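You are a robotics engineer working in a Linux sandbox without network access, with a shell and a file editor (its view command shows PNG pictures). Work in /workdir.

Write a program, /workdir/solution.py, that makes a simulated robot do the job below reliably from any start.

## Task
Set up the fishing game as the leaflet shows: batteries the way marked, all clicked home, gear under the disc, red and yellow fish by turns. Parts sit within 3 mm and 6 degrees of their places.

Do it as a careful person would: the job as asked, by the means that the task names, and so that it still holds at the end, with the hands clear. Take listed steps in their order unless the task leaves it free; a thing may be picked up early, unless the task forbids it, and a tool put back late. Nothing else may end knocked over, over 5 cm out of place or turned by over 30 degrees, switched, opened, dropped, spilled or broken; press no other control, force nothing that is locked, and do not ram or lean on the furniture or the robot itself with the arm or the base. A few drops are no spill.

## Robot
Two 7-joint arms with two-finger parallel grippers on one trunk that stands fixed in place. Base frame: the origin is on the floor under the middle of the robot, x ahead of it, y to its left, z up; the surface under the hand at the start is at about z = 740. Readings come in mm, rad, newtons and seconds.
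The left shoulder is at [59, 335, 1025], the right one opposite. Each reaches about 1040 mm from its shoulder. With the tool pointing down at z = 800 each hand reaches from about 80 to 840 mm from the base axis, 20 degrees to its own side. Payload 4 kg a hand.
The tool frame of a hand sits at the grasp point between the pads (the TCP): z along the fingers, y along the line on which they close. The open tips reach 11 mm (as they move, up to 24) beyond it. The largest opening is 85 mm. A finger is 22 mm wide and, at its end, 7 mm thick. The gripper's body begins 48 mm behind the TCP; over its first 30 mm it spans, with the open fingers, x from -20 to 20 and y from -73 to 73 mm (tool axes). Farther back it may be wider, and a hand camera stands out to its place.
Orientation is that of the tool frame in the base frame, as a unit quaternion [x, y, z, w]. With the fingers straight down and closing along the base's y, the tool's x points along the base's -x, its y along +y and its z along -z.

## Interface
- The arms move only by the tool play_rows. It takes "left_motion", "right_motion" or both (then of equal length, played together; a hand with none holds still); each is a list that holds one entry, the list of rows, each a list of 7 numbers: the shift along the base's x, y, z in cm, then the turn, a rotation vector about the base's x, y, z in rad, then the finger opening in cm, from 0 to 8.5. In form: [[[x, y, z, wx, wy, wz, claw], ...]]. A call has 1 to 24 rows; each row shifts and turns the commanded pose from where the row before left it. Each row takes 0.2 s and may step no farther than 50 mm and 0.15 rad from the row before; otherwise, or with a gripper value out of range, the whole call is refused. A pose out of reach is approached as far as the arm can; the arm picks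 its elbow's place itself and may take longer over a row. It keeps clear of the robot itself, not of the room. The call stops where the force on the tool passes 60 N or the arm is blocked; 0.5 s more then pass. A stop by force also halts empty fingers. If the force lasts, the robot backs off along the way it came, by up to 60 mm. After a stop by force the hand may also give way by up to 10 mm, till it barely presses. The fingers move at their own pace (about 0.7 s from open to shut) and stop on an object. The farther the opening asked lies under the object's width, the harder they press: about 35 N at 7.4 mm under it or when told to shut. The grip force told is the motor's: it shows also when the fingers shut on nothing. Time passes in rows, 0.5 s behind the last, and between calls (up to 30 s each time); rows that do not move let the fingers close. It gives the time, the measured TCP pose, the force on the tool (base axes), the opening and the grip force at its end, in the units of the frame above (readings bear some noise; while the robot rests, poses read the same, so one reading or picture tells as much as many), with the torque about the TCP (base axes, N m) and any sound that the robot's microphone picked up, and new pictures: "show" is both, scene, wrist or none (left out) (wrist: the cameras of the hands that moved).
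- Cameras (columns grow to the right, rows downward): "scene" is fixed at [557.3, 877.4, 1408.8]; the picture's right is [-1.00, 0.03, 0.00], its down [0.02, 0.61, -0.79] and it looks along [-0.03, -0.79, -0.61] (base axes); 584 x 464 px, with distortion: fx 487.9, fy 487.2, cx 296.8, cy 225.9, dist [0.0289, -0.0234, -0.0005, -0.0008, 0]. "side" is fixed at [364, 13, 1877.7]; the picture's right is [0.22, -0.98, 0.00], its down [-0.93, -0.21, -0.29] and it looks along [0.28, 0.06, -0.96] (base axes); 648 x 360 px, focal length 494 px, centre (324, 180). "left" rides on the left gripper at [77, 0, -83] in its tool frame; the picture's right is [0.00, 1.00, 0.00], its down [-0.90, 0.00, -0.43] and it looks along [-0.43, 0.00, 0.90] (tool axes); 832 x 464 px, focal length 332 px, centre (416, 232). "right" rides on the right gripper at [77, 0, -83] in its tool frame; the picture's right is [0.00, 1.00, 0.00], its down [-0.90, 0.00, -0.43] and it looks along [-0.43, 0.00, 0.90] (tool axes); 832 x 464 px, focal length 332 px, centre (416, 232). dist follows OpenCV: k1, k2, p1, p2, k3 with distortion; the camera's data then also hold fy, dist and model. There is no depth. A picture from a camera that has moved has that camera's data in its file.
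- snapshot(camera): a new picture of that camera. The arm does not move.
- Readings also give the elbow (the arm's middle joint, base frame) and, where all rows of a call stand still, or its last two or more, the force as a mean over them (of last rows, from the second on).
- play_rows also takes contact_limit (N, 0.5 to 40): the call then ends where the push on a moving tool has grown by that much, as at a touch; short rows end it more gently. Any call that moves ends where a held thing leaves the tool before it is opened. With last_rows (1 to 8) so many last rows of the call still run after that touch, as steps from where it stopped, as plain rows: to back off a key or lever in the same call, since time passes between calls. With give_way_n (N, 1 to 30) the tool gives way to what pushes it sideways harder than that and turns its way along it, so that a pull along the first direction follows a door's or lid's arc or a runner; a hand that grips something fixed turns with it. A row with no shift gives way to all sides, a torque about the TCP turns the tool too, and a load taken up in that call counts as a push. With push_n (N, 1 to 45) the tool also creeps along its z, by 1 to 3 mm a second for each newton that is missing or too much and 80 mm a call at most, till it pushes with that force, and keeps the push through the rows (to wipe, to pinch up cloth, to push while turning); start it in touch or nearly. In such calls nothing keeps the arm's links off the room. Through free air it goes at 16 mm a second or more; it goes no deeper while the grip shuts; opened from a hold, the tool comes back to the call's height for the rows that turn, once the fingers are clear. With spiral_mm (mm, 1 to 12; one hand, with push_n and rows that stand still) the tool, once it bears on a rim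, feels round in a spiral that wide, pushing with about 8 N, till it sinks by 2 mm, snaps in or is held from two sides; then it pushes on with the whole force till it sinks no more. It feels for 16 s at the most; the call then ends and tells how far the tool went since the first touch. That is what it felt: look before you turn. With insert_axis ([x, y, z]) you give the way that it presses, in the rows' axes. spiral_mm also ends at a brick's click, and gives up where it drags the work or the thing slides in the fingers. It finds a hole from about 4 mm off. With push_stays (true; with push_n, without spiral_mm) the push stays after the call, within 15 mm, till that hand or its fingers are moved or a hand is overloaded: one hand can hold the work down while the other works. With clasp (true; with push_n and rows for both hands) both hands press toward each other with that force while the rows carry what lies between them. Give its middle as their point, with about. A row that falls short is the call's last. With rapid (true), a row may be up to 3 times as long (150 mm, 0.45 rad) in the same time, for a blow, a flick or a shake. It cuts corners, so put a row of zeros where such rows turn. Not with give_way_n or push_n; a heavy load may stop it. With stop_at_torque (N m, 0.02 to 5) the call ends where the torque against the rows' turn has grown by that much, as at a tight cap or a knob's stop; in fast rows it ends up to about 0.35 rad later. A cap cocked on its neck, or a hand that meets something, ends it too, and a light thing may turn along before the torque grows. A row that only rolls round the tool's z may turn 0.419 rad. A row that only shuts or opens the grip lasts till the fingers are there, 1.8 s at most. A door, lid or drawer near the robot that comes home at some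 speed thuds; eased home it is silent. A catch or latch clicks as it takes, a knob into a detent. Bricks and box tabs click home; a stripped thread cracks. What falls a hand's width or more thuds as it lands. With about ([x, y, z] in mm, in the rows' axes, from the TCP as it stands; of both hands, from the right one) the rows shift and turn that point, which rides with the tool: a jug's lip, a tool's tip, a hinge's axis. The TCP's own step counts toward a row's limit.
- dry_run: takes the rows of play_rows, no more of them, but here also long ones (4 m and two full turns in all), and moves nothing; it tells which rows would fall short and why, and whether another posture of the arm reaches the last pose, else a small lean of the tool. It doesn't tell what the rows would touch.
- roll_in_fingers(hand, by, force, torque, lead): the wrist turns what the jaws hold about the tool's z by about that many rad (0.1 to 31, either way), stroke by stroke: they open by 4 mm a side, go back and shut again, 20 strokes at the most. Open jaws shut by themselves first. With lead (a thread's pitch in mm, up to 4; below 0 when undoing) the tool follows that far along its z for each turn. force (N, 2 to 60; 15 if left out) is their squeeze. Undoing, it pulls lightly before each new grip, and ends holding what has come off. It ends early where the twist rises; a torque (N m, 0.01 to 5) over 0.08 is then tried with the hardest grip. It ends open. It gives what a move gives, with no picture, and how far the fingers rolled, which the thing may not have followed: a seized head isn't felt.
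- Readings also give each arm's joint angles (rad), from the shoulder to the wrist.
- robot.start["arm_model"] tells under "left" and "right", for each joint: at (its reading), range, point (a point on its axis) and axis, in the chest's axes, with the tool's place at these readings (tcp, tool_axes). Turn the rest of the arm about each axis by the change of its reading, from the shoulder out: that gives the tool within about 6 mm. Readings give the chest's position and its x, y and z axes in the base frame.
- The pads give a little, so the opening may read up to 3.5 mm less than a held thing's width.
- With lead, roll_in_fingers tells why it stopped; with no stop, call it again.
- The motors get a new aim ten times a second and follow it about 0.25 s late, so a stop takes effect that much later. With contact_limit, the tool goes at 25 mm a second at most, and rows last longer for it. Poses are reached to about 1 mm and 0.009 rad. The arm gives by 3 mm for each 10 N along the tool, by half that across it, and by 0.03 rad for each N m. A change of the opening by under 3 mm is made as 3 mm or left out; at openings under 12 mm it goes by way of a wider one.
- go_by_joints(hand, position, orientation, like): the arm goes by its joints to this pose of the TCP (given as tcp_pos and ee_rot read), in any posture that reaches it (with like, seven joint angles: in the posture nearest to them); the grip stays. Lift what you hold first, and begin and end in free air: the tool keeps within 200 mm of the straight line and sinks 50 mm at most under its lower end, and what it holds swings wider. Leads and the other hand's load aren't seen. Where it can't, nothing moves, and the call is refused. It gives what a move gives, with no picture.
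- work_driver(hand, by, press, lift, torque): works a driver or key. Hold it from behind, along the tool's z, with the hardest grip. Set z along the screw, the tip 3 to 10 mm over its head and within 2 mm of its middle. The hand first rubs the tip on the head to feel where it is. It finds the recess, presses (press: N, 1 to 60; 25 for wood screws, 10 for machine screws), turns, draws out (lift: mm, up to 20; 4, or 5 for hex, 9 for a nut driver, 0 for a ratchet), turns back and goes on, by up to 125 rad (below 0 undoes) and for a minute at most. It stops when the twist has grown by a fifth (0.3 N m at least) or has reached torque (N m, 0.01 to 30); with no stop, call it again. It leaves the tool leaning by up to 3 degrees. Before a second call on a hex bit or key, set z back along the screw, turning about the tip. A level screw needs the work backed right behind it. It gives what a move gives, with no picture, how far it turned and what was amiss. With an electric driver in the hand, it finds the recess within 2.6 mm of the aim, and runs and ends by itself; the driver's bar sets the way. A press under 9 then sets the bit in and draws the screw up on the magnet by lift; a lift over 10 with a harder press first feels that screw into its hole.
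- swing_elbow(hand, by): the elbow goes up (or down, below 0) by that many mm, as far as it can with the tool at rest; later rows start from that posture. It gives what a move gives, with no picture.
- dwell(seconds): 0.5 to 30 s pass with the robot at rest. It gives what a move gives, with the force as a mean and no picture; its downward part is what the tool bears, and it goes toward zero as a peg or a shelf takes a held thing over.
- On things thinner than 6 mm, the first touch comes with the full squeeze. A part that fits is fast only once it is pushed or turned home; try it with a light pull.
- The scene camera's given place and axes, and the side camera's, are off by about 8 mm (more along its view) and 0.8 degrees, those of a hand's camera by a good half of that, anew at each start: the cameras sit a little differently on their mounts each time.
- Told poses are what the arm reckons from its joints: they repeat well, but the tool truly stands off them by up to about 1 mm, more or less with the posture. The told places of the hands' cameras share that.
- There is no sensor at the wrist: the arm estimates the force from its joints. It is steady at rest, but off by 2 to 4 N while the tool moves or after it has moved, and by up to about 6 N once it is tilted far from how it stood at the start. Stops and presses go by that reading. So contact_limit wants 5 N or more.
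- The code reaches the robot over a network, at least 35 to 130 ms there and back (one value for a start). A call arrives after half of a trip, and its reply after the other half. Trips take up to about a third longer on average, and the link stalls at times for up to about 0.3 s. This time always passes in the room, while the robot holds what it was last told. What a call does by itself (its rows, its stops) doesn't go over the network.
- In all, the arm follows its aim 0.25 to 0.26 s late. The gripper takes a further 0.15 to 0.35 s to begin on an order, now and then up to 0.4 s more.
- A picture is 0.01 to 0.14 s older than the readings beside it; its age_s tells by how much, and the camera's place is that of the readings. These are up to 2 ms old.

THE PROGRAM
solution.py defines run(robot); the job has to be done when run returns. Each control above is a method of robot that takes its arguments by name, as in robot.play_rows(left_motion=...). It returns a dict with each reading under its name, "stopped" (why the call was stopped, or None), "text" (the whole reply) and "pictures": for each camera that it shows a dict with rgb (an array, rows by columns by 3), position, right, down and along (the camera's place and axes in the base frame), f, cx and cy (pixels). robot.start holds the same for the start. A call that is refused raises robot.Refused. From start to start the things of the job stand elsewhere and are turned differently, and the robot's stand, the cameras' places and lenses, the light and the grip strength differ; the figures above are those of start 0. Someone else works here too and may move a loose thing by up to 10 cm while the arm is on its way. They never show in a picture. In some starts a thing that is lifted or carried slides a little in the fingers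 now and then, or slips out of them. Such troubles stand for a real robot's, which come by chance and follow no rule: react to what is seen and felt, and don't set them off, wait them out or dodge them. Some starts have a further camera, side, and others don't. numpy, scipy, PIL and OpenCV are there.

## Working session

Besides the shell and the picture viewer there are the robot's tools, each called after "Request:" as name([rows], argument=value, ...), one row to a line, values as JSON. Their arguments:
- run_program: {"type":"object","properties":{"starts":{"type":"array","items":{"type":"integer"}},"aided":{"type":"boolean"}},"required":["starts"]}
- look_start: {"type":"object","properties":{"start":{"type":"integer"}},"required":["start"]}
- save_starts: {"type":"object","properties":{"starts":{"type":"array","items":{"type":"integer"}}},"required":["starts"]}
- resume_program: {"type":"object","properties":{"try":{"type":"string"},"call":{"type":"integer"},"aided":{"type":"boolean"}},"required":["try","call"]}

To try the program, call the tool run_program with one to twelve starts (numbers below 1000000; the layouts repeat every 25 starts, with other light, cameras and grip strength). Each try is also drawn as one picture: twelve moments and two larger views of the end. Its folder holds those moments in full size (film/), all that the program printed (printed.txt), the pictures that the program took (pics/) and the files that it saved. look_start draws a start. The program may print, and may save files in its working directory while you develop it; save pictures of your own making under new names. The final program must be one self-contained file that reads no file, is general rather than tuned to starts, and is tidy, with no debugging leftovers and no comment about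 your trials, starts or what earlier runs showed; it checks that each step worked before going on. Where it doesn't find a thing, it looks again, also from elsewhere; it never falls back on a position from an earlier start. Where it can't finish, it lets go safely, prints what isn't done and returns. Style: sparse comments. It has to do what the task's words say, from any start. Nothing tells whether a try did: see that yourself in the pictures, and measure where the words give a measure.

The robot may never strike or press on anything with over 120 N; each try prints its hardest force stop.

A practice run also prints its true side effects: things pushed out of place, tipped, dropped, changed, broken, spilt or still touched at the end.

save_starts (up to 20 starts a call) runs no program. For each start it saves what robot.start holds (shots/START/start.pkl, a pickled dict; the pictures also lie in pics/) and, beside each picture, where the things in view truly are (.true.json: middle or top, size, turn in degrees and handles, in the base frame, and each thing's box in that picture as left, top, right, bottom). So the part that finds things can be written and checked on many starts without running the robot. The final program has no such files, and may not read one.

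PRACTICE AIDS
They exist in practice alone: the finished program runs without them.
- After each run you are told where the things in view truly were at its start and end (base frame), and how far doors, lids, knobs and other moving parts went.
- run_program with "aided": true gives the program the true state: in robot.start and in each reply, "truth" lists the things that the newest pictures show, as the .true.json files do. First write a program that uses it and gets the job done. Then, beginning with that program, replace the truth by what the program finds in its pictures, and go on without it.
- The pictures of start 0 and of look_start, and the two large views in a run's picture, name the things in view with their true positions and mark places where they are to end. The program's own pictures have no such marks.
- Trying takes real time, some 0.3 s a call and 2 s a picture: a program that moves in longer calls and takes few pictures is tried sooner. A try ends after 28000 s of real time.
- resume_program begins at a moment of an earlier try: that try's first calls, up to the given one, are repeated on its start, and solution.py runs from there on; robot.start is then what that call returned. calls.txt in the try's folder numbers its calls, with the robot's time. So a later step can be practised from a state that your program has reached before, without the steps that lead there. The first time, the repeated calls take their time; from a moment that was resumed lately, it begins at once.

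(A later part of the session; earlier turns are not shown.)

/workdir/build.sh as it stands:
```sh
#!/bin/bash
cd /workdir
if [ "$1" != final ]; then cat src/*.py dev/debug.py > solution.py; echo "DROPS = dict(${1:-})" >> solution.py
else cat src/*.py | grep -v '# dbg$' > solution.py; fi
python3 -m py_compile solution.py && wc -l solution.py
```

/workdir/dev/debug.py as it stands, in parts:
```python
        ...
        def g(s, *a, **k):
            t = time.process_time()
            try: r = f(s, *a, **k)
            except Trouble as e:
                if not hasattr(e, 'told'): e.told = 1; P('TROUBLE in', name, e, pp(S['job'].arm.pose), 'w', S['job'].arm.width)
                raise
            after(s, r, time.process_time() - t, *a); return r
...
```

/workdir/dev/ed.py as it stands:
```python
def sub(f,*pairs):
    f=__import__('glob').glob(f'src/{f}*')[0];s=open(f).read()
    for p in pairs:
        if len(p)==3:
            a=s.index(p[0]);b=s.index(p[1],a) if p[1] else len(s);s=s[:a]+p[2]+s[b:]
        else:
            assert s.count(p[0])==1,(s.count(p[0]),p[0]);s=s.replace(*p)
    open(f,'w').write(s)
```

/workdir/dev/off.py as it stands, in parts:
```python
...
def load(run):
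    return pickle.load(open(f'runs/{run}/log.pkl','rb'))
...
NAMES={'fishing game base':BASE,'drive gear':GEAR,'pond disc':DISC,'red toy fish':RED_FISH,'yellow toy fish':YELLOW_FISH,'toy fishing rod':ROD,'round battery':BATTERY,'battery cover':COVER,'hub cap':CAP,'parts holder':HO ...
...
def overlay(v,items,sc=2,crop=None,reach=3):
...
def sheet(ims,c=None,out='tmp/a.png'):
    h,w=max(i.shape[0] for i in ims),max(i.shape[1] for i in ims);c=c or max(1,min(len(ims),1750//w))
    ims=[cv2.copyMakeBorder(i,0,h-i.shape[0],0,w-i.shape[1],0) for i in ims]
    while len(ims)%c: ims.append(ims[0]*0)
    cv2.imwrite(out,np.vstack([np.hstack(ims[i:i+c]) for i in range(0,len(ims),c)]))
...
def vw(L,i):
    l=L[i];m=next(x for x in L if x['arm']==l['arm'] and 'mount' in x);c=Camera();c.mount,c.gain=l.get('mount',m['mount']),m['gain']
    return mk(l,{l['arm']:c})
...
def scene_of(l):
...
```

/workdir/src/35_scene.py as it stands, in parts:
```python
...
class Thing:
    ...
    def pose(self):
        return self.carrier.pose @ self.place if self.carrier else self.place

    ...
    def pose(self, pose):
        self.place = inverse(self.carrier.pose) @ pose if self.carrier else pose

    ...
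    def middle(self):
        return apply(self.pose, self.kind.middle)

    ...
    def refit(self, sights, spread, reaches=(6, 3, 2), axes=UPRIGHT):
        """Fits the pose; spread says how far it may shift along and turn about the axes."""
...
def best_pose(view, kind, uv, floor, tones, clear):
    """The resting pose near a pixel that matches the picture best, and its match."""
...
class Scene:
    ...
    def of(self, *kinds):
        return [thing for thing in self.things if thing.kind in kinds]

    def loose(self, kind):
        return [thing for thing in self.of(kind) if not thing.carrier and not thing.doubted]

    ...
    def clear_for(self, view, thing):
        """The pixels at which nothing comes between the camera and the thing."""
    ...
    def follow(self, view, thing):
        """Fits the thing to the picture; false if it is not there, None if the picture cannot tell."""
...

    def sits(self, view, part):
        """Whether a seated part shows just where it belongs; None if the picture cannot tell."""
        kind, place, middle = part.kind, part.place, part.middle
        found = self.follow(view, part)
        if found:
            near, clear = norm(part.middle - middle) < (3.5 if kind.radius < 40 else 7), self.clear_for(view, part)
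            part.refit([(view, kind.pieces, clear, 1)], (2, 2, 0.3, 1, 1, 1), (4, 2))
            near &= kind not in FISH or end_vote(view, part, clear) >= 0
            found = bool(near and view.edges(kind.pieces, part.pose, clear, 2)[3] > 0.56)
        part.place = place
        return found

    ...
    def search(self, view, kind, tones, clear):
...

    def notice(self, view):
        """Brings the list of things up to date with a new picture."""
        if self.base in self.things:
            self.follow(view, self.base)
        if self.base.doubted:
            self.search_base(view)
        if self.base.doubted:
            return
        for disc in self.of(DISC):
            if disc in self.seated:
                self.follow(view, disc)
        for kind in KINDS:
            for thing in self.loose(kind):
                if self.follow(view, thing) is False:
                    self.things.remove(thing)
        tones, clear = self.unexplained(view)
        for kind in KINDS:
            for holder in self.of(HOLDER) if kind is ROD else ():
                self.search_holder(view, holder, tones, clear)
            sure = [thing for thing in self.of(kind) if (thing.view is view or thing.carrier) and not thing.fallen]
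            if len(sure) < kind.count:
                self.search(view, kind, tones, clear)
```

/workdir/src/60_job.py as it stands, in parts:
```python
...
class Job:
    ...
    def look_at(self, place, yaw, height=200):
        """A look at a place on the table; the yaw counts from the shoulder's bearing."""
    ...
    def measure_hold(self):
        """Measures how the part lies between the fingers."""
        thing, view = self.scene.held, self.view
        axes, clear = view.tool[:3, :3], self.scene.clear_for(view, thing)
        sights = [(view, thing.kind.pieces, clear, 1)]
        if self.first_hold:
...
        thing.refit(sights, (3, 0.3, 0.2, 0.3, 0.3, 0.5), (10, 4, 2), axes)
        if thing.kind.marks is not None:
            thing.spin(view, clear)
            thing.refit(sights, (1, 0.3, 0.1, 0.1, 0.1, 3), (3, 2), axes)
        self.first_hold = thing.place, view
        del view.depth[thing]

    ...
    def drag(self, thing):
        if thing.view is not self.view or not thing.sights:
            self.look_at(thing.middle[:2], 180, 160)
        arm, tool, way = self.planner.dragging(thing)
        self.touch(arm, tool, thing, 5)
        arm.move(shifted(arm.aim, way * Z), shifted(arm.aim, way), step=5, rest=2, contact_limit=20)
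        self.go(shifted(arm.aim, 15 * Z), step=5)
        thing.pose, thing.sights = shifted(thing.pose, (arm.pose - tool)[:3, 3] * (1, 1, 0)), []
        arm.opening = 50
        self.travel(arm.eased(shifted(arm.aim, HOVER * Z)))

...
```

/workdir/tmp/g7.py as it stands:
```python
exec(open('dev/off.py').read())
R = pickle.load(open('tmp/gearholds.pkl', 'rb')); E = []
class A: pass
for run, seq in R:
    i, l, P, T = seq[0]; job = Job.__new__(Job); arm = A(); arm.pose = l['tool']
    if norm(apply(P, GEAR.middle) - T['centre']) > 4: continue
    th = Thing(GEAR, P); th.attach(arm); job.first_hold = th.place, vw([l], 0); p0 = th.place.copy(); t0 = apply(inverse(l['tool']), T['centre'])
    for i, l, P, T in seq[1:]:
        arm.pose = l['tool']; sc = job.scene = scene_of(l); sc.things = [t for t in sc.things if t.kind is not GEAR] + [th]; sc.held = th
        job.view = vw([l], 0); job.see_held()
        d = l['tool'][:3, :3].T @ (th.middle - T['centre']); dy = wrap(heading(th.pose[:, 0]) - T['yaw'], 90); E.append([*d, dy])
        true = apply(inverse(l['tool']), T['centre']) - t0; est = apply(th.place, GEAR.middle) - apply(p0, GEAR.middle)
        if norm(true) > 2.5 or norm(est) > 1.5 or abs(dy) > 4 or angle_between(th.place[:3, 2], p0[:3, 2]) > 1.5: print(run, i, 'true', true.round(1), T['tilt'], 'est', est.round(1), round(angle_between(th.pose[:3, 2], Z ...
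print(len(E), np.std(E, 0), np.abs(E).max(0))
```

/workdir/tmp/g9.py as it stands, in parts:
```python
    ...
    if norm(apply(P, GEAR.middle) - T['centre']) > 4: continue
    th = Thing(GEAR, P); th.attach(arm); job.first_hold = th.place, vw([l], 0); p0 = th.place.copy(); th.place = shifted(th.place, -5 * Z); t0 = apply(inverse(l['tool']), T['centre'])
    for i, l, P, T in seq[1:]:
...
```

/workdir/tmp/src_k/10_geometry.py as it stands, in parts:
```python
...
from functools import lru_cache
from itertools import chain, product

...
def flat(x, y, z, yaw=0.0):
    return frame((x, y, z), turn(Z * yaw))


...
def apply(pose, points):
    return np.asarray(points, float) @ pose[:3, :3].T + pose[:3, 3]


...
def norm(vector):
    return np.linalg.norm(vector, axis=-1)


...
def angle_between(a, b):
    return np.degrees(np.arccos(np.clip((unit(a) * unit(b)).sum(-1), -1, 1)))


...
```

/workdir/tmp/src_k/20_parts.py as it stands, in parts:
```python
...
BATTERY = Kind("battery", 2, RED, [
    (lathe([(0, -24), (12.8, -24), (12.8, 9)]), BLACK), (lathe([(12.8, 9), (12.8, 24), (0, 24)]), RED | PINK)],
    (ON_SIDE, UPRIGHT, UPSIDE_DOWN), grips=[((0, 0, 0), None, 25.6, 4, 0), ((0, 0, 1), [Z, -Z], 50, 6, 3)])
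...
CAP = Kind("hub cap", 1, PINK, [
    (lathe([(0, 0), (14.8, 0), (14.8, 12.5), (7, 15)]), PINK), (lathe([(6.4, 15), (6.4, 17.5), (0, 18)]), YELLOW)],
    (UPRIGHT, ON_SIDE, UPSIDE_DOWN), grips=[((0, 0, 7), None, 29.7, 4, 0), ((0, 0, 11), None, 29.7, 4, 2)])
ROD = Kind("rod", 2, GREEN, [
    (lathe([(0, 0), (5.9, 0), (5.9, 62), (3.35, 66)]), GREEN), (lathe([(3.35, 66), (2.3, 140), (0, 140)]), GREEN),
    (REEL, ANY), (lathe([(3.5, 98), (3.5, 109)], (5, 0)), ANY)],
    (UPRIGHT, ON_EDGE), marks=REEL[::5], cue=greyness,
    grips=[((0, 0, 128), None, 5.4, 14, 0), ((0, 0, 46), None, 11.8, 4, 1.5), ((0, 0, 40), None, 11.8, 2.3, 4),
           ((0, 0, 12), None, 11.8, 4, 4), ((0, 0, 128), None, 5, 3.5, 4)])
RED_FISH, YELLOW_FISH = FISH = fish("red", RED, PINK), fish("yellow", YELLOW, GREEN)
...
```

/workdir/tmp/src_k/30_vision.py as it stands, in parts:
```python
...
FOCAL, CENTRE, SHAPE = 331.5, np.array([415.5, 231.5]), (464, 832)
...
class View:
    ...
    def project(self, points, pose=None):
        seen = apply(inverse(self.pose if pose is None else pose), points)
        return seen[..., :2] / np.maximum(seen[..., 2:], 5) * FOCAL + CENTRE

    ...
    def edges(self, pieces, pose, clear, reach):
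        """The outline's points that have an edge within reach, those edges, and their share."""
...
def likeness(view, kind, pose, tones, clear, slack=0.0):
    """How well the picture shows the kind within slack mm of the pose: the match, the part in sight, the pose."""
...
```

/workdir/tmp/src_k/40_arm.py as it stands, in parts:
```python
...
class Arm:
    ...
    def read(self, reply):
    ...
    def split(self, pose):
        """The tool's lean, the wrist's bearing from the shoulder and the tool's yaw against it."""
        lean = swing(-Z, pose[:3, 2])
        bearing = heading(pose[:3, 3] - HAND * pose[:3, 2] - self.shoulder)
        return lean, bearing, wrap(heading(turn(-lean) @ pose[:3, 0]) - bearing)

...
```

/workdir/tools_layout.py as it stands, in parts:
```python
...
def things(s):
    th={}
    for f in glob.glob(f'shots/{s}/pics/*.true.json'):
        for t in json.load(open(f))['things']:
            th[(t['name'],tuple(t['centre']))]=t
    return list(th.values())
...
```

```bash
cd /workdir && export OMP_NUM_THREADS=1 && cat > tmp/e.py <<'EOF'
exec(open('dev/ed.py').read())
sub('60',('''        play = (0.7, 0.3, 3) if self.first_hold else (3, 0.3, 0.2)
        thing.refit(sights, (*play, 0.3, 0.3, 0.5), (10, 4, 2), axes)
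''','''        if self.first_hold:
            drop = thing.refit(sights, (0.03, 0.3, 3, 0.03, 0.03, 0.1), (12, 6, 3, 2), axes)[2]
            thing.place = thing.place if drop > 1.5 else self.first_hold[0]
        thing.refit(sights, (3, 0.3, 0.2, 0.3, 0.3, 0.5), (10, 4, 2), axes)
'''))
EOF
python3 tmp/e.py; timeout 250 python3 tmp/g7.py | tail -12; sed 's/job.first_hold = th.place, vw(\[l\], 0); p0 = th.place.copy();/p0 = th.place.copy(); th.place = shifted(th.place, -5 * Z); job.first_hold = th.place, vw([l], 0);/' tmp/g7.py > tmp/g9.py; timeout 250 python3 tmp/g9.py | tail -12; sed -n '/def measure_hold/,/def approach/p' src/60_job.py
```

```text
024_start511 144 true [-0.9  0.4 -0.5] 147 est [ 1.6 -0.1  0. ] 0 dyaw -24.7
025_start600 56 true [0.6 0.4 1.2] 0 est [-1.3  0.   1.9] 0 dyaw 1.9
025_start608 35 true [-0.6 -0.6 -0.4] 0 est [-0.7  0.1  0. ] 0 dyaw -4.9
025_start622 61 true [0.4 0.2 1.2] 0 est [-0.  -0.2  0.1] 0 dyaw 5.0
031_start711 65 true [0.7 2.2 1.2] 0 est [-0.  -0.1  0. ] 0 dyaw -1.8
038_start3011 37 true [-2.6  1.1 -0.9] 0 est [-0.3  0.1  0. ] 0 dyaw -3.1
038_start3011 38 true [-3.2  1.6 -0.4] 0 est [-0.3  0.1  0. ] 0 dyaw -3.8
038_start3011 39 true [-3.2  1.3 -0.3] 0 est [-0.2  0.1 -0. ] 0 dyaw -1.4
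199 [0.88 0.57 0.45 2.18] [ 6.06  2.24  1.79 24.71]
021_start328 66 true [ 0.8 -0.2 -0.2] 0 est [ 0.1  0.5 -0.6] 0 dyaw -4.4
022_start401 42 true [ 0.3 -0.5 -1.1] 0 est [ 0.2  0.1 -1.5] 0 dyaw 1.4
024_start511 143 true [-0.1  0.  -0.6] 147 est [0.  0.4 1. ] 0 dyaw -7.8
024_start511 144 true [-0.9  0.4 -0.5] 147 est [0.1 0.4 1. ] 0 dyaw -11.0
024_start516 109 true [-1.   0.5  0.5] 0 est [-0.  -0.  -1.7] 0 dyaw -0.3
025_start600 55 true [ 0.2 -0.2  0.8] 0 est [-0.  -0.  -1.8] 0 dyaw -1.2
025_start622 61 true [0.4 0.2 1.2] 0 est [-0.2 -0.1  0.3] 0 dyaw 4.6
031_start711 65 true [0.7 2.2 1.2] 0 est [ 0.  -0.1 -0. ] 0 dyaw -1.8
038_start3011 37 true [-2.6  1.1 -0.9] 0 est [ 0.2  0.2 -0.7] 0 dyaw 2.9
038_start3011 38 true [-3.2  1.6 -0.4] 0 est [ 0.2  0.1 -0.7] 0 dyaw -4.0
038_start3011 39 true [-3.2  1.3 -0.3] 0 est [ 0.3  0.1 -0.7] 0 dyaw -1.0
199 [0.76 0.58 0.54 1.58] [ 4.61  2.27  2.25 11.04]
    def measure_hold(self):
        """Measures how the part lies between the fingers."""
        thing, view = self.scene.held, self.view
        axes, clear = view.tool[:3, :3], self.scene.clear_for(view, thing)
        sights = [(view, thing.kind.pieces, clear, 1)]
        if self.first_hold:
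            drop = thing.refit(sights, (0.03, 0.3, 3, 0.03, 0.03, 0.1), (12, 6, 3, 2), axes)[2]
            thing.place = thing.place if drop > 1.5 else self.first_hold[0]
        thing.refit(sights, (3, 0.3, 0.2, 0.3, 0.3, 0.5), (10, 4, 2), axes)
        if thing.kind.marks is not None:
            thing.spin(view, clear)
            thing.refit(sights, (1, 0.3, 0.1, 0.1, 0.1, 3), (3, 2), axes)
        self.first_hold = thing.place, view
        del view.depth[thing]

    def see_held(self):
        thing = self.scene.held
        if not self.first_hold:
            self.measure_hold()
        elif thing.kind is GEAR:
            # It may turn between the pads once it is off the table.
            thing.votes = 0
            self.measure_hold()
        else:
            thing.place = slid(thing.kind, *self.first_hold, self.view)

    def approach(self, seat):
```

```bash
cd /workdir && export OMP_NUM_THREADS=1 && cat > tmp/e.py <<'EOF'
exec(open('dev/ed.py').read())
sub('35',('''            if len(sure) < kind.count:
                self.search(view, kind, tones, clear)
''','''            if len(sure) < kind.count:
                self.search(view, kind, tones, clear)
            self.drop_doubles(view, kind)
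'''),
('''    def notice(self, view):''','''    def drop_doubles(self, view, kind):
        """Of two things that would fill the same room, keeps the one seen last."""
        for old, new in combinations(sorted(self.loose(kind), key=lambda thing: thing.view is view), 2):
            if old in self.things and kind is not ROD and norm(old.middle - new.middle) < 20:
                self.things.remove(old)

    def notice(self, view):'''))
sub('10',('import chain, product','import chain, combinations, product'))
sub('60',('''            self.look_at(thing.middle[:2], 180, 160)
        arm, tool, way''','''            self.look_at(thing.middle[:2], 180, 160)
        if thing not in self.scene.things:
            return
        arm, tool, way'''))
EOF
python3 tmp/e.py; cat > tmp/n1.py <<'EOF'
exec(open('dev/off.py').read())
L = load('038_start3003'); sc = Scene(); last = None
for i in list(range(0, 22)) + [58, 76, 77, 78, 79]:
    sc.notice(vw(L, i))
    now = [(t.middle.round().tolist(), round(angle_between(t.pose[:3, 2], Z))) for t in sc.of(RED_FISH) if norm(t.middle[:2] - (787, 176)) < 60]
    if now != last: print(i, now)
    last = now
EOF
timeout 300 python3 tmp/n1.py
```

```text
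0 [([796.0, 178.0, 752.0], 88)]
1 [([795.0, 177.0, 752.0], 88)]
4 [([795.0, 183.0, 752.0], 88)]
18 [([789.0, 182.0, 752.0], 88)]
58 [([790.0, 184.0, 752.0], 88)]
77 [([790.0, 186.0, 752.0], 88)]
78 [([787.0, 170.0, 752.0], 88)]
79 [([786.0, 175.0, 760.0], 0)]
```

```bash
cd /workdir && export OMP_NUM_THREADS=1 && cat > tmp/n2.py <<'EOF'
exec(open('dev/off.py').read())
L = load('038_start3003'); sc = Scene(); ims = []
for i in list(range(0, 22)) + [58, 76, 77, 78]:
    v = vw(L, i); sc.notice(v)
    for t in sc.of(RED_FISH):
        if norm(t.middle[:2] - (787, 176)) < 60 and t.view is v:
            c = sc.clear_for(v, t); P = flat(787, 176, 740); uv = v.project(t.middle)
            up = likeness(v, t.kind, P, v.tones, c, 12)
            print(i, uv.round(), round(norm(v.pose[:3, 3] - t.middle)), np.round(likeness(v, t.kind, t.pose, v.tones, c, 12)[:2], 2), round(v.edges(t.kind.pieces, t.pose, c, 2)[3], 2), 'up', np.round(up[:2], 2), round(v.edges(t.kind.pieces, up[2], c, 2)[3], 2))
            ims.append(overlay(v, [(t.kind.pieces, t.pose)], 2, (*uv, 140, 140)))
sheet(ims, 4)
EOF
timeout 300 python3 tmp/n2.py
```

```text
0 [486. 380.] 560 [0.93 1.  ] 1.0 up [0.87 1.  ] 0.81
1 [709. 367.] 702 [0.67 1.  ] 0.49 up [0.87 1.  ] 0.84
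4 [613. 195.] 430 [0.52 1.  ] 0.4 up [0.89 1.  ] 0.91
18 [ 83. 311.] 326 [0.88 1.  ] 0.76 up [0.9 1. ] 0.88
19 [ 58. 326.] 316 [0.86 1.  ] 0.75 up [0.91 1.  ] 0.85
58 [ 32. 178.] 383 [0.66 0.99] 0.24 up [0.95 0.88] 1.0
77 [403. 136.] 186 [0.58 1.  ] 0.33 up [0.94 1.  ] 0.9
78 [457. 303.] 198 [0.53 0.97] 0.49 up [0.88 1.  ] 0.91
```

View /workdir/tmp/a.png

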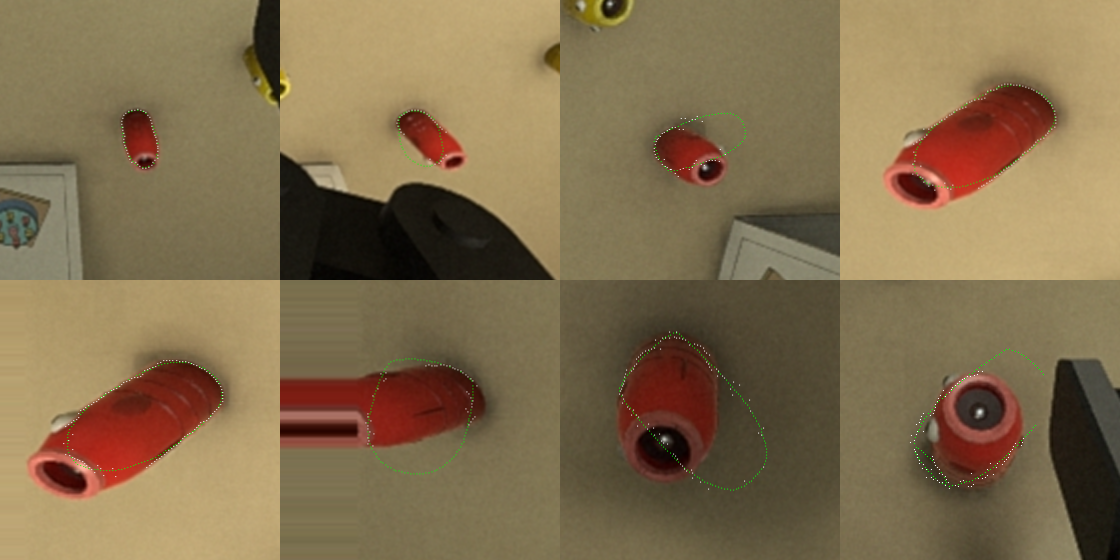

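```bash
cd /workdir && export OMP_NUM_THREADS=1 && cat > tmp/e.py <<'EOF'
exec(open('dev/ed.py').read())
sub('35',('''                if self.follow(view, thing) is False:
                    self.things.remove(thing)
        tones''','''                found = self.follow(view, thing)
                if found is False or found and self.misjudged(view, thing):
                    self.things.remove(thing)
        tones'''),
('''    def sits(self, view, part):''','''    def misjudged(self, view, thing):
        """Whether the picture shows a small part much better as resting in another way."""
        kind, clear = thing.guise, self.clear_for(view, thing)
        match, seen, _ = likeness(view, kind, thing.pose, view.tones, clear, 2)
        if kind not in (*FISH, BATTERY, CAP) or match > 0.75 or seen < 0.8:
            return False
        floor = apply(thing.pose, kind.hull)[:, 2].min()
        return best_pose(view, kind, view.project(thing.middle), floor, view.tones, clear)[0] > match + 0.18

    def sits(self, view, part):'''))
EOF
python3 tmp/e.py; timeout 100 python3 tmp/n1.py; cat > tmp/n3.py <<'EOF'
exec(open('dev/off.py').read())
from collections import Counter
C = Counter(); t0 = time.time()
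for run in sorted((g[5:] for g in glob.glob('runs/03[1468]*') if glob.glob(g + '/log.pkl')), reverse=True):
    if time.time() - t0 > 420: break
    L = load(run); C['runs'] += 1
    for i, l in list(enumerate(L))[:200:2]:
        if 'base' not in dict(l.get('things', [])) or not l.get('truth'): continue
        v = vw(L, i); sc = scene_of(l)
        for th in sc.of(*FISH, BATTERY, CAP):
            T = sorted((t for t in l['truth'] if NAMES.get(t['name']) is th.kind), key=lambda t: norm(t['centre'] - th.middle))
            if th.carrier or not T or norm(th.middle - l['tool'][:3, 3]) < 40 or (abs(v.project(th.middle) - CENTRE) > CENTRE).any(): continue
            est = angle_between(th.pose[:3, 2], Z); d = norm(T[0]['centre'] - th.middle)
            right = d < 6 and (th.kind is BATTERY or abs(est - T[0]['tilt']) < 20); m = bool(sc.misjudged(v, th)); C[bool(right), m] += 1
            if m: print(run, i, th.kind.name, round(d), round(est), T[0]['tilt'], 'RIGHT' * bool(right))
print(C)
EOF
timeout 470 python3 tmp/n3.py | tail -30
```

```text
0 [([796.0, 178.0, 752.0], 88)]
1 [([787.0, 176.0, 760.0], 0)]
18 [([786.0, 175.0, 760.0], 0)]
58 [([787.0, 176.0, 760.0], 0)]
78 [([787.0, 175.0, 760.0], 0)]
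79 [([786.0, 176.0, 760.0], 0)]
038_start3003 4 red fish 13 88 0 
038_start3003 58 red fish 12 88 0 
038_start3003 70 red fish 16 88 0 
038_start3003 78 red fish 24 88 0 
038_start3003 78 red fish 10 88 0 
031_start721 4 red fish 13 88 0 
031_start721 6 red fish 13 88 0 
031_start721 38 red fish 12 88 0 
031_start721 94 red fish 13 88 0 
031_start721 114 red fish 12 88 0 
031_start721 114 red fish 9 88 0 
Counter({(True, False): 2433, (False, False): 67, 'runs': 24, (False, True): 11})
```

```bash
cd /workdir && ls runs/037_start3011/pics/*.png | wc -l; python3 - <<'EOF'
import glob, cv2, numpy as np
fs = sorted(glob.glob('runs/037_start3011/pics/*.png'), key=lambda f: int(f.split('/')[-1].split('_')[0]))
ims = []
for f in fs[48:66]:
    im = cv2.resize(cv2.imread(f)[:, 150:682], None, fx=.5, fy=.5, interpolation=cv2.INTER_AREA); cv2.putText(im, f.split('/')[-1][:-4], (3, 14), 0, .5, (0, 0, 255), 1); ims.append(im)
cv2.imwrite('tmp/a.png', np.vstack([np.hstack(ims[i:i + 6]) for i in range(0, 18, 6)]))
EOF
```

```text
121
```

View /workdir/tmp/a.png

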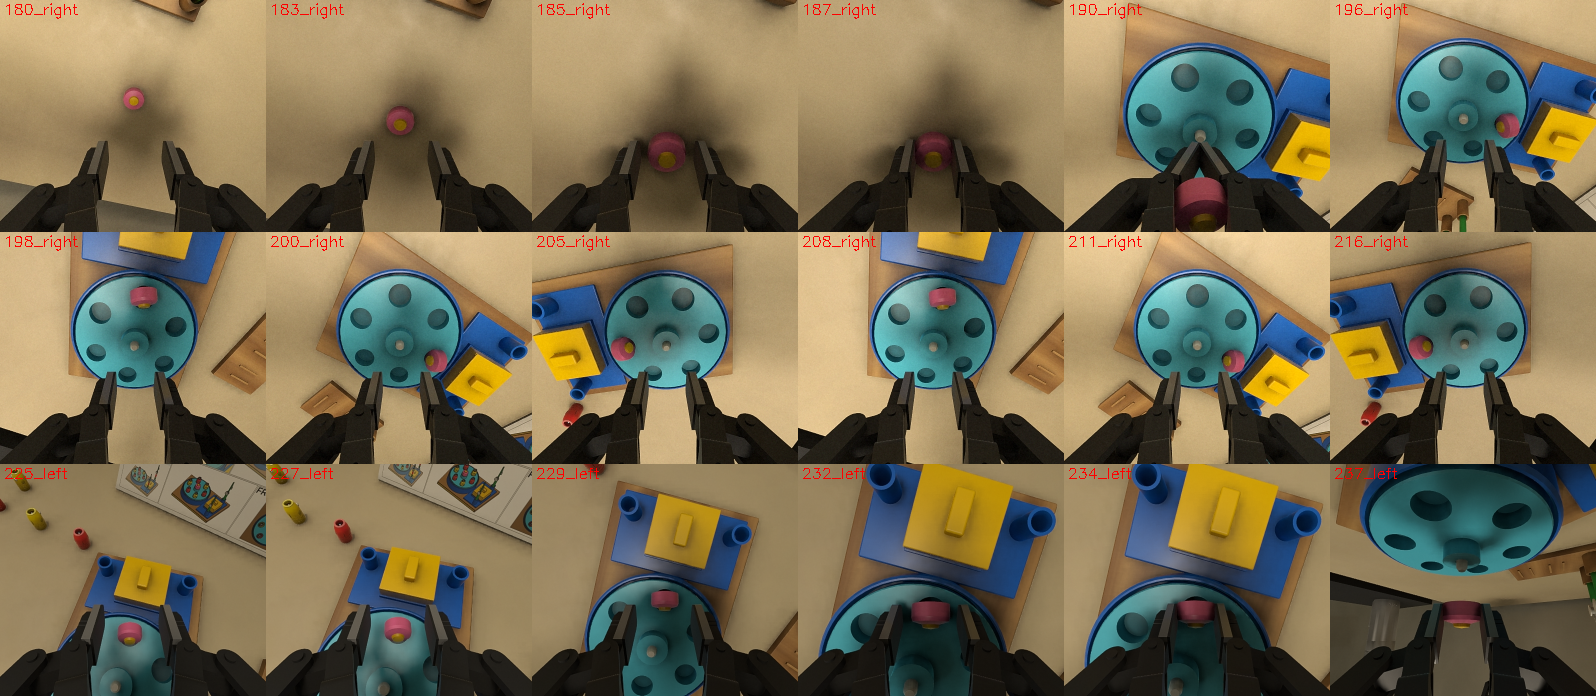

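```bash
cd /workdir && cp -r src tmp/src_l
./build.sh "{'red fish':0.5,'yellow fish':0.5,'rod':0.5,'hub cap':0.5,'gear':0.3}"
```

```text
2228 solution.py
```

Request:
run_program(starts=[812,813,814,815,816,817,818,819], aided=true)

```text
start 812: the program ran to its end; ended at 851 s after 373 calls; force stops 0; side effects: none; picture: runs/039_start812/film.png
truly, at the start (base frame, mm): fishing game base middle [620.0, -10.0, 776.0], turned -91.0 degrees; drive gear middle [659.0, -414.0, 745.0], turned -55.0 degrees; pond disc middle [664.0, 259.0, 760.0], turned -80.0 degrees; red toy fish middle [816.0, 130.0, 760.0], turned 180.0 degrees; yellow toy fish middle [751.0, 107.0, 760.0], turned -155.0 degrees; red toy fish middle [784.0, 228.0, 760.0], turned -96.0 degrees; yellow toy fish middle [595.0, 400.0, 760.0], turned 171.0 degrees; red toy fish middle [591.0, 467.0, 760.0], turned -16.0 degrees; yellow toy fish middle [731.0, 495.0, 760.0], turned 126.0 degrees; toy fishing rod middle [593.0, -226.0, 820.0], turned -104.0 degrees; toy fishing rod middle [579.0, -280.0, 820.0], turned -104.0 degrees; round battery middle [809.0, -414.0, 753.0], turned 161.0 degrees; round battery middle [657.0, -264.0, 753.0], turned 119.0 degrees; battery cover middle [550.0, -404.0, 758.0], turned 123.0 degrees; hub cap middle [760.0, -222.0, 749.0], turned -93.0 degrees; parts holder middle [537.0, -240.0, 760.0], turned -104.0 degrees
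truly, at the end (base frame, mm): fishing game base middle [620.0, -10.0, 776.0], turned -91.0 degrees; pond disc middle [621.0, 32.0, 783.0], turned -91.0 degrees; red toy fish middle [667.0, 58.0, 795.0], turned -92.0 degrees; yellow toy fish middle [668.0, 4.0, 795.0], turned -90.0 degrees; red toy fish middle [575.0, 59.0, 795.0], turned -90.0 degrees; yellow toy fish middle [622.0, 85.0, 795.0], turned -91.0 degrees; red toy fish middle [621.0, -21.0, 795.0], turned -90.0 degrees; yellow toy fish middle [574.0, 6.0, 795.0], turned -92.0 degrees; toy fishing rod middle [680.0, -115.0, 830.0], turned -94.0 degrees; toy fishing rod middle [552.0, -114.0, 830.0], turned -94.0 degrees; round battery middle [604.0, -100.0, 773.0], turned -91.0 degrees; battery cover middle [619.0, -100.0, 786.0], turned 89.0 degrees; hub cap middle [621.0, 32.0, 815.0], turned -84.0 degrees; parts holder middle [537.0, -240.0, 760.0], turned -104.0 degrees
Trying again: the red fish has slipped out of the fingers.
Trying again: the rod has slipped out of the fingers.

start 813: the program ran to its end; ended at 1021 s after 429 calls; force stops 0; side effects: none; picture: runs/039_start813/film.png
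truly, at the start (base frame, mm): fishing game base middle [545.0, -175.0, 776.0], turned -16.0 degrees; drive gear middle [660.0, -478.0, 745.0], turned -106.0 degrees; pond disc middle [451.0, 100.0, 760.0], turned 151.0 degrees; red toy fish middle [755.0, -46.0, 760.0], turned 93.0 degrees; yellow toy fish middle [682.0, 103.0, 760.0], turned -97.0 degrees; red toy fish middle [716.0, 184.0, 760.0], turned -45.0 degrees; yellow toy fish middle [467.0, 253.0, 760.0], turned -98.0 degrees; red toy fish middle [518.0, 274.0, 760.0], turned -135.0 degrees; yellow toy fish middle [598.0, 215.0, 760.0], turned -100.0 degrees; toy fishing rod middle [647.0, -357.0, 820.0], turned -90.0 degrees; toy fishing rod middle [647.0, -413.0, 820.0], turned -90.0 degrees; round battery middle [429.0, -371.0, 753.0], turned -47.0 degrees; round battery middle [812.0, -339.0, 753.0], turned -131.0 degrees; battery cover middle [717.0, -367.0, 758.0], turned 175.0 degrees; hub cap middle [450.0, -490.0, 749.0], turned 175.0 degrees
truly, at the end (base frame, mm): fishing game base middle [545.0, -175.0, 776.0], turned -16.0 degrees; drive gear middle [561.0, -180.0, 765.0], turned 74.0 degrees; pond disc middle [505.0, -163.0, 783.0], turned 164.0 degrees; red toy fish middle [466.0, -201.0, 795.0], turned -15.0 degrees; yellow toy fish middle [518.0, -216.0, 795.0], turned -16.0 degrees; red toy fish middle [557.0, -179.0, 795.0], turned -13.0 degrees; yellow toy fish middle [544.0, -126.0, 795.0], turned -16.0 degrees; red toy fish middle [492.0, -112.0, 795.0], turned -14.0 degrees; yellow toy fish middle [454.0, -149.0, 795.0], turned -21.0 degrees; toy fishing rod middle [627.0, -268.0, 830.0], turned -9.0 degrees; toy fishing rod middle [663.0, -145.0, 830.0], turned -9.0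 degrees; round battery middle [636.0, -186.0, 773.0], turned -16.0 degrees; round battery middle [628.0, -215.0, 773.0], turned -15.0 degrees; battery cover middle [632.0, -200.0, 786.0], turned 164.0 degrees; hub cap middle [505.0, -164.0, 814.0], turned -178.0 degrees; parts holder middle [595.0, -385.0, 760.0], turned -90.0 degrees
Trying again: the yellow fish has slipped out of the fingers.
Trying again: the yellow fish has slipped out of the fingers.
Trying again: the rod has slipped out of the fingers.

start 814: the program ran to its end; ended at 1064 s after 481 calls; force stops 0; side effects: none; picture: runs/039_start814/film.png
truly, at the start (base frame, mm): fishing game base middle [438.0, -73.0, 776.0], turned -90.0 degrees; drive gear middle [595.0, -428.0, 745.0], turned 153.0 degrees; pond disc middle [567.0, 209.0, 760.0], turned -80.0 degrees; red toy fish middle [725.0, 103.0, 760.0], turned -81.0 degrees; yellow toy fish middle [736.0, 163.0, 760.0], turned 170.0 degrees; red toy fish middle [718.0, 263.0, 760.0], turned 13.0 degrees; yellow toy fish middle [621.0, 345.0, 760.0], turned 118.0 degrees; red toy fish middle [566.0, 397.0, 760.0], turned -105.0 degrees; yellow toy fish middle [694.0, 323.0, 760.0], turned 77.0 degrees; toy fishing rod middle [568.0, -300.0, 820.0], turned -113.0 degrees; toy fishing rod middle [546.0, -352.0, 820.0], turned -113.0 degrees; round battery middle [627.0, -48.0, 753.0], turned 95.0 degrees; round battery middle [704.0, -181.0, 753.0], turned 43.0 degrees; battery cover middle [705.0, -276.0, 758.0], turned -139.0 degrees; hub cap middle [698.0, -398.0, 749.0], turned -8.0 degrees; parts holder middle [509.0, -306.0, 760.0], turned -113.0 degrees
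truly, at the end (base frame, mm): fishing game base middle [438.0, -73.0, 776.0], turned -90.0 degrees; pond disc middle [438.0, -31.0, 783.0], turned -149.0 degrees; red toy fish middle [484.0, -3.0, 795.0], turned -88.0 degrees; yellow toy fish middle [392.0, -59.0, 795.0], turned -91.0 degrees; red toy fish middle [439.0, -86.0, 795.0], turned -80.0 degrees; yellow toy fish middle [437.0, 22.0, 795.0], turned -93.0 degrees; red toy fish middle [391.0, -5.0, 795.0], turned -89.0 degrees; yellow toy fish middle [486.0, -58.0, 795.0], turned -90.0 degrees; toy fishing rod middle [371.0, -178.0, 830.0], turned -90.0 degrees; toy fishing rod middle [500.0, -177.0, 830.0], turned -92.0 degrees; round battery middle [423.0, -163.0, 773.0], turned -90.0 degrees; round battery middle [453.0, -163.0, 773.0], turned -90.0 degrees; battery cover middle [438.0, -163.0, 786.0], turned -90.0 degrees; hub cap middle [438.0, -31.0, 814.0], turned -7.0 degrees; parts holder middle [509.0, -307.0, 760.0], turned -113.0 degrees; machine lid middle [555.0, 865.0, 756.0], turned -90.0 degrees
Trying again: the red fish has slipped out of the fingers.
Trying again: the red fish has slipped out of the fingers.
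Trying again: the yellow fish has slipped out of the fingers.
Trying again: the yellow fish has slipped out of the fingers.

start 815: the program ran to its end; ended at 1058 s after 458 calls; force stops 0; side effects: none; picture: runs/039_start815/film.png
truly, at the start (base frame, mm): fishing game base middle [558.0, -60.0, 776.0], turned -17.0 degrees; drive gear middle [690.0, -456.0, 745.0], turned -43.0 degrees; pond disc middle [539.0, 185.0, 760.0], turned -91.0 degrees; red toy fish middle [701.0, 179.0, 760.0], turned 42.0 degrees; yellow toy fish middle [816.0, 103.0, 760.0], turned -30.0 degrees; red toy fish middle [745.0, 251.0, 760.0], turned 79.0 degrees; yellow toy fish middle [597.0, 298.0, 760.0], turned 91.0 degrees; red toy fish middle [616.0, 408.0, 760.0], turned 160.0 degrees; yellow toy fish middle [611.0, 354.0, 760.0], turned -14.0 degrees; toy fishing rod middle [630.0, -242.0, 820.0], turned -89.0 degrees; toy fishing rod middle [631.0, -298.0, 820.0], turned -89.0 degrees; round battery middle [419.0, -297.0, 753.0], turned -76.0 degrees; round battery middle [784.0, -2.0, 753.0], turned -99.0 degrees; battery cover middle [463.0, -444.0, 758.0], turned 156.0 degrees; hub cap middle [767.0, -87.0, 749.0], turned -133.0 degrees; parts holder middle [579.0, -271.0, 760.0], turned -89.0 degrees
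truly, at the end (base frame, mm): fishing game base middle [558.0, -60.0, 776.0], turned -17.0 degrees; drive gear middle [574.0, -65.0, 765.0], turned -17.0 degrees; pond disc middle [519.0, -48.0, 783.0], turned -77.0 degrees; red toy fish middle [570.0, -64.0, 795.0], turned -16.0 degrees; yellow toy fish middle [531.0, -101.0, 795.0], turned -15.0 degrees; red toy fish middle [480.0, -85.0, 795.0], turned -43.0 degrees; yellow toy fish middle [468.0, -32.0, 795.0], turned -17.0 degrees; red toy fish middle [506.0, 4.0, 795.0], turned -86.0 degrees; yellow toy fish middle [559.0, -12.0, 795.0], turned -10.0 degrees; toy fishing rod middle [676.0, -32.0, 830.0], turned -23.0 degrees; toy fishing rod middle [640.0, -150.0, 830.0], turned 155.0 degrees; round battery middle [649.0, -73.0, 773.0], turned -18.0 degrees; round battery middle [640.0, -101.0, 773.0], turned -18.0 degrees; battery cover middle [644.0, -87.0, 786.0], turned 162.0 degrees; hub cap middle [518.0, -48.0, 814.0], turned -127.0 degrees; parts holder middle [579.0, -271.0, 760.0], turned -89.0 degrees
Trying again: the red fish has slipped out of the fingers.
Trying again: the red fish has slipped out of the fingers.
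Trying again: the yellow fish has slipped out of the fingers.
Trying again: the yellow fish has slipped out of the fingers.
Trying again: the rod has slipped out of the fingers.
Trying again: the rod has slipped out of the fingers.

start 816: the program ran to its end; ended at 1276 s after 546 calls; force stops 0; side effects: none; picture: runs/039_start816/film.png
truly, at the start (base frame, mm): fishing game base middle [551.0, -116.0, 776.0], turned 3.0 degrees; drive gear middle [587.0, -520.0, 745.0], turned -152.0 degrees; pond disc middle [515.0, 245.0, 760.0], turned -116.0 degrees; red toy fish middle [720.0, 85.0, 760.0], turned -109.0 degrees; yellow toy fish middle [667.0, 222.0, 760.0], turned -16.0 degrees; red toy fish middle [772.0, 195.0, 760.0], turned 76.0 degrees; yellow toy fish middle [515.0, 395.0, 760.0], turned -79.0 degrees; red toy fish middle [670.0, 314.0, 760.0], turned 60.0 degrees; yellow toy fish middle [597.0, 431.0, 760.0], turned 1.0 degrees; toy fishing rod middle [647.0, -257.0, 820.0], turned -90.0 degrees; toy fishing rod middle [647.0, -313.0, 820.0], turned -90.0 degrees; round battery middle [802.0, -162.0, 753.0], turned 142.0 degrees; round battery middle [790.0, -353.0, 753.0], turned 66.0 degrees; battery cover middle [421.0, -348.0, 758.0], turned 12.0 degrees; hub cap middle [433.0, -269.0, 749.0], turned 147.0 degrees; parts holder middle [595.0, -285.0, 760.0], turned -90.0 degrees
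truly, at the end (base frame, mm): fishing game base middle [552.0, -116.0, 776.0], turned 3.0 degrees; drive gear middle [568.0, -115.0, 765.0], turned -174.0 degrees; pond disc middle [510.0, -118.0, 783.0], turned -115.0 degrees; red toy fish middle [487.0, -167.0, 795.0], turned 3.0 degrees; yellow toy fish middle [457.0, -123.0, 795.0], turned 5.0 degrees; red toy fish middle [479.0, -75.0, 795.0], turned 7.0 degrees; yellow toy fish middle [540.0, -162.0, 795.0], turned 6.0 degrees; red toy fish middle [564.0, -114.0, 795.0], turned 5.0 degrees; yellow toy fish middle [533.0, -69.0, 795.0], turned 78.0 degrees; toy fishing rod middle [652.0, -48.0, 830.0], turned 25.0 degrees; toy fishing rod middle [659.0, -176.0, 830.0], turned -4.0 degrees; round battery middle [642.0, -126.0, 773.0], turned 3.0 degrees; round battery middle [641.0, -96.0, 773.0], turned 4.0 degrees; battery cover middle [641.0, -111.0, 786.0], turned 3.0 degrees; hub cap middle [510.0, -119.0, 814.0], turned 140.0 degrees; parts holder middle [595.0, -285.0, 760.0], turned -90.0 degrees
Trying again: the hub cap has slipped out of the fingers.
The hub cap does not sit in its place.
Trying again: the red fish has slipped out of the fingers.
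Trying again: the red fish has slipped out of the fingers.
The red fish does not sit in its place.
Trying again: the yellow fish has slipped out of the fingers.
Trying again: the yellow fish has slipped out of the fingers.
Trying again: the rod has slipped out of the fingers.
Trying again: the fingers did not close on the rod.

start 817: the program ran to its end; ended at 1218 s after 548 calls; force stops 0; side effects: none; picture: runs/039_start817/film.png
truly, at the start (base frame, mm): fishing game base middle [449.0, 16.0, 776.0], turned 0.0 degrees; drive gear middle [696.0, -239.0, 745.0], turned -114.0 degrees; pond disc middle [563.0, 234.0, 760.0], turned -177.0 degrees; red toy fish middle [745.0, 83.0, 760.0], turned 77.0 degrees; yellow toy fish middle [756.0, 152.0, 760.0], turned 26.0 degrees; red toy fish middle [749.0, 239.0, 760.0], turned -116.0 degrees; yellow toy fish middle [581.0, 451.0, 760.0], turned -9.0 degrees; red toy fish middle [529.0, 420.0, 760.0], turned -134.0 degrees; yellow toy fish middle [739.0, 310.0, 760.0], turned -51.0 degrees; toy fishing rod middle [623.0, -311.0, 820.0], turned -113.0 degrees; toy fishing rod middle [601.0, -362.0, 820.0], turned -113.0 degrees; round battery middle [627.0, -114.0, 753.0], turned -176.0 degrees; round battery middle [669.0, 58.0, 753.0], turned -111.0 degrees; battery cover middle [379.0, -361.0, 758.0], turned -65.0 degrees; hub cap middle [706.0, -350.0, 749.0], turned 85.0 degrees; parts holder middle [564.0, -317.0, 760.0], turned -113.0 degrees
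truly, at the end (base frame, mm): fishing game base middle [449.0, 16.0, 776.0], turned 0.0 degrees; drive gear middle [465.0, 15.0, 765.0], turned 179.0 degrees; pond disc middle [406.0, 17.0, 783.0], turned 180.0 degrees; red toy fish middle [379.0, -31.0, 795.0], turned -2.0 degrees; yellow toy fish middle [433.0, -31.0, 795.0], turned -2.0 degrees; red toy fish middle [380.0, 63.0, 795.0], turned 1.0 degrees; yellow toy fish middle [353.0, 16.0, 795.0], turned -3.0 degrees; red toy fish middle [460.0, 16.0, 795.0], turned -10.0 degrees; yellow toy fish middle [433.0, 64.0, 795.0], turned -1.0 degrees; toy fishing rod middle [552.0, -52.0, 830.0], turned 4.0 degrees; toy fishing rod middle [553.0, 77.0, 830.0], turned -2.0 degrees; round battery middle [538.0, 0.0, 773.0], turned 1.0 degrees; round battery middle [539.0, 30.0, 773.0], turned -1.0 degrees; battery cover middle [539.0, 15.0, 786.0], turned 0.0 degrees; hub cap middle [406.0, 16.0, 815.0], turned 72.0 degrees; parts holder middle [564.0, -316.0, 760.0], turned -113.0 degrees
Trying again: the red fish has slipped out of the fingers.
Trying again: the red fish has slipped out of the fingers.
Trying again: the yellow fish has slipped out of the fingers.
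The yellow fish does not sit in its place.
Trying again: the yellow fish has slipped out of the fingers.
Trying again: the yellow fish has slipped out of the fingers.

start 818: the program ran to its end; ended at 1415 s after 591 calls; force stops 0; side effects: none; picture: runs/039_start818/film.png
truly, at the start (base frame, mm): fishing game base middle [588.0, -71.0, 776.0], turned -83.0 degrees; drive gear middle [378.0, -277.0, 745.0], turned 112.0 degrees; pond disc middle [596.0, 204.0, 760.0], turned -82.0 degrees; red toy fish middle [731.0, 54.0, 760.0], turned 17.0 degrees; yellow toy fish middle [729.0, 121.0, 760.0], turned -61.0 degrees; red toy fish middle [764.0, 237.0, 760.0], turned -153.0 degrees; yellow toy fish middle [441.0, 312.0, 760.0], turned 39.0 degrees; red toy fish middle [710.0, 347.0, 760.0], turned -101.0 degrees; yellow toy fish middle [649.0, 385.0, 760.0], turned 48.0 degrees; toy fishing rod middle [709.0, -289.0, 820.0], turned -76.0 degrees; toy fishing rod middle [722.0, -343.0, 820.0], turned -76.0 degrees; round battery middle [806.0, -355.0, 753.0], turned 71.0 degrees; round battery middle [779.0, -189.0, 753.0], turned 157.0 degrees; battery cover middle [651.0, -517.0, 758.0], turned -152.0 degrees; hub cap middle [782.0, -72.0, 749.0], turned 4.0 degrees; parts holder middle [666.0, -328.0, 760.0], turned -76.0 degrees
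truly, at the end (base frame, mm): fishing game base middle [588.0, -71.0, 776.0], turned -83.0 degrees; drive gear middle [591.0, -87.0, 765.0], turned 98.0 degrees; pond disc middle [584.0, -30.0, 783.0], turned -77.0 degrees; red toy fish middle [595.0, -83.0, 795.0], turned -78.0 degrees; yellow toy fish middle [636.0, -45.0, 795.0], turned -74.0 degrees; red toy fish middle [533.0, -14.0, 795.0], turned -149.0 degrees; yellow toy fish middle [572.0, 22.0, 795.0], turned -67.0 degrees; red toy fish middle [624.0, 7.0, 795.0], turned -77.0 degrees; yellow toy fish middle [545.0, -67.0, 795.0], turned -149.0 degrees; toy fishing rod middle [535.0, -182.0, 830.0], turned -95.0 degrees; toy fishing rod middle [662.0, -167.0, 830.0], turned -80.0 degrees; round battery middle [585.0, -163.0, 773.0], turned -84.0 degrees; round battery middle [614.0, -159.0, 773.0], turned -83.0 degrees; battery cover middle [599.0, -161.0, 786.0], turned -83.0 degrees; hub cap middle [583.0, -30.0, 814.0], turned 46.0 degrees; parts holder middle [666.0, -328.0, 760.0], turned -77.0 degrees
Trying again: the hub cap has slipped out of the fingers.
The hub cap does not sit in its place.
Trying again: the red fish has slipped out of the fingers.
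Trying again: the red fish has slipped out of the fingers.
Trying again: the yellow fish has slipped out of the fingers.
The yellow fish does not sit in its place.
Trying again: the yellow fish has slipped out of the fingers.
Trying again: the rod has slipped out of the fingers.

start 819: the program ran to its end; ended at 952 s after 430 calls; force stops 0; side effects: none; picture: runs/039_start819/film.png
truly, at the start (base frame, mm): fishing game base middle [524.0, -93.0, 776.0], turned 166.0 degrees; drive gear middle [393.0, -321.0, 745.0], turned 169.0 degrees; pond disc middle [538.0, 178.0, 760.0], turned -84.0 degrees; red toy fish middle [717.0, -77.0, 760.0], turned -125.0 degrees; yellow toy fish middle [727.0, 112.0, 760.0], turned -67.0 degrees; red toy fish middle [725.0, 180.0, 760.0], turned 108.0 degrees; yellow toy fish middle [568.0, 303.0, 760.0], turned 2.0 degrees; red toy fish middle [742.0, 232.0, 760.0], turned -174.0 degrees; yellow toy fish middle [653.0, 330.0, 760.0], turned -39.0 degrees; toy fishing rod middle [760.0, -266.0, 820.0], turned -88.0 degrees; toy fishing rod middle [763.0, -322.0, 820.0], turned -88.0 degrees; round battery middle [422.0, -264.0, 753.0], turned 146.0 degrees; round battery middle [716.0, -463.0, 753.0], turned 141.0 degrees; battery cover middle [605.0, -493.0, 758.0], turned 34.0 degrees; hub cap middle [774.0, -533.0, 749.0], turned 123.0 degrees; parts holder middle [710.0, -296.0, 760.0], turned -88.0 degrees
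truly, at the end (base frame, mm): fishing game base middle [524.0, -93.0, 776.0], turned 166.0 degrees; drive gear middle [509.0, -89.0, 765.0], turned 165.0 degrees; pond disc middle [565.0, -103.0, 783.0], turned -75.0 degrees; red toy fish middle [579.0, -156.0, 795.0], turned 162.0 degrees; yellow toy fish middle [551.0, -51.0, 795.0], turned 170.0 degrees; red toy fish middle [602.0, -66.0, 795.0], turned 161.0 degrees; yellow toy fish middle [527.0, -142.0, 795.0], turned 164.0 degrees; red toy fish middle [512.0, -90.0, 795.0], turned 166.0 degrees; yellow toy fish middle [617.0, -117.0, 795.0], turned 163.0 degrees; toy fishing rod middle [440.0, -2.0, 830.0], turned 178.0 degrees; toy fishing rod middle [408.0, -127.0, 830.0], turned 151.0 degrees; round battery middle [440.0, -56.0, 773.0], turned 166.0 degrees; round battery middle [433.0, -85.0, 773.0], turned 165.0 degrees; battery cover middle [437.0, -70.0, 786.0], turned -14.0 degrees; hub cap middle [565.0, -103.0, 814.0], turned 142.0 degrees; machine lid middle [555.0, 815.0, 756.0], turned -90.0 degrees
Trying again: the gear has slipped out of the fingers.
Trying again: the red fish has slipped out of the fingers.
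Trying again: the yellow fish has slipped out of the fingers.
```

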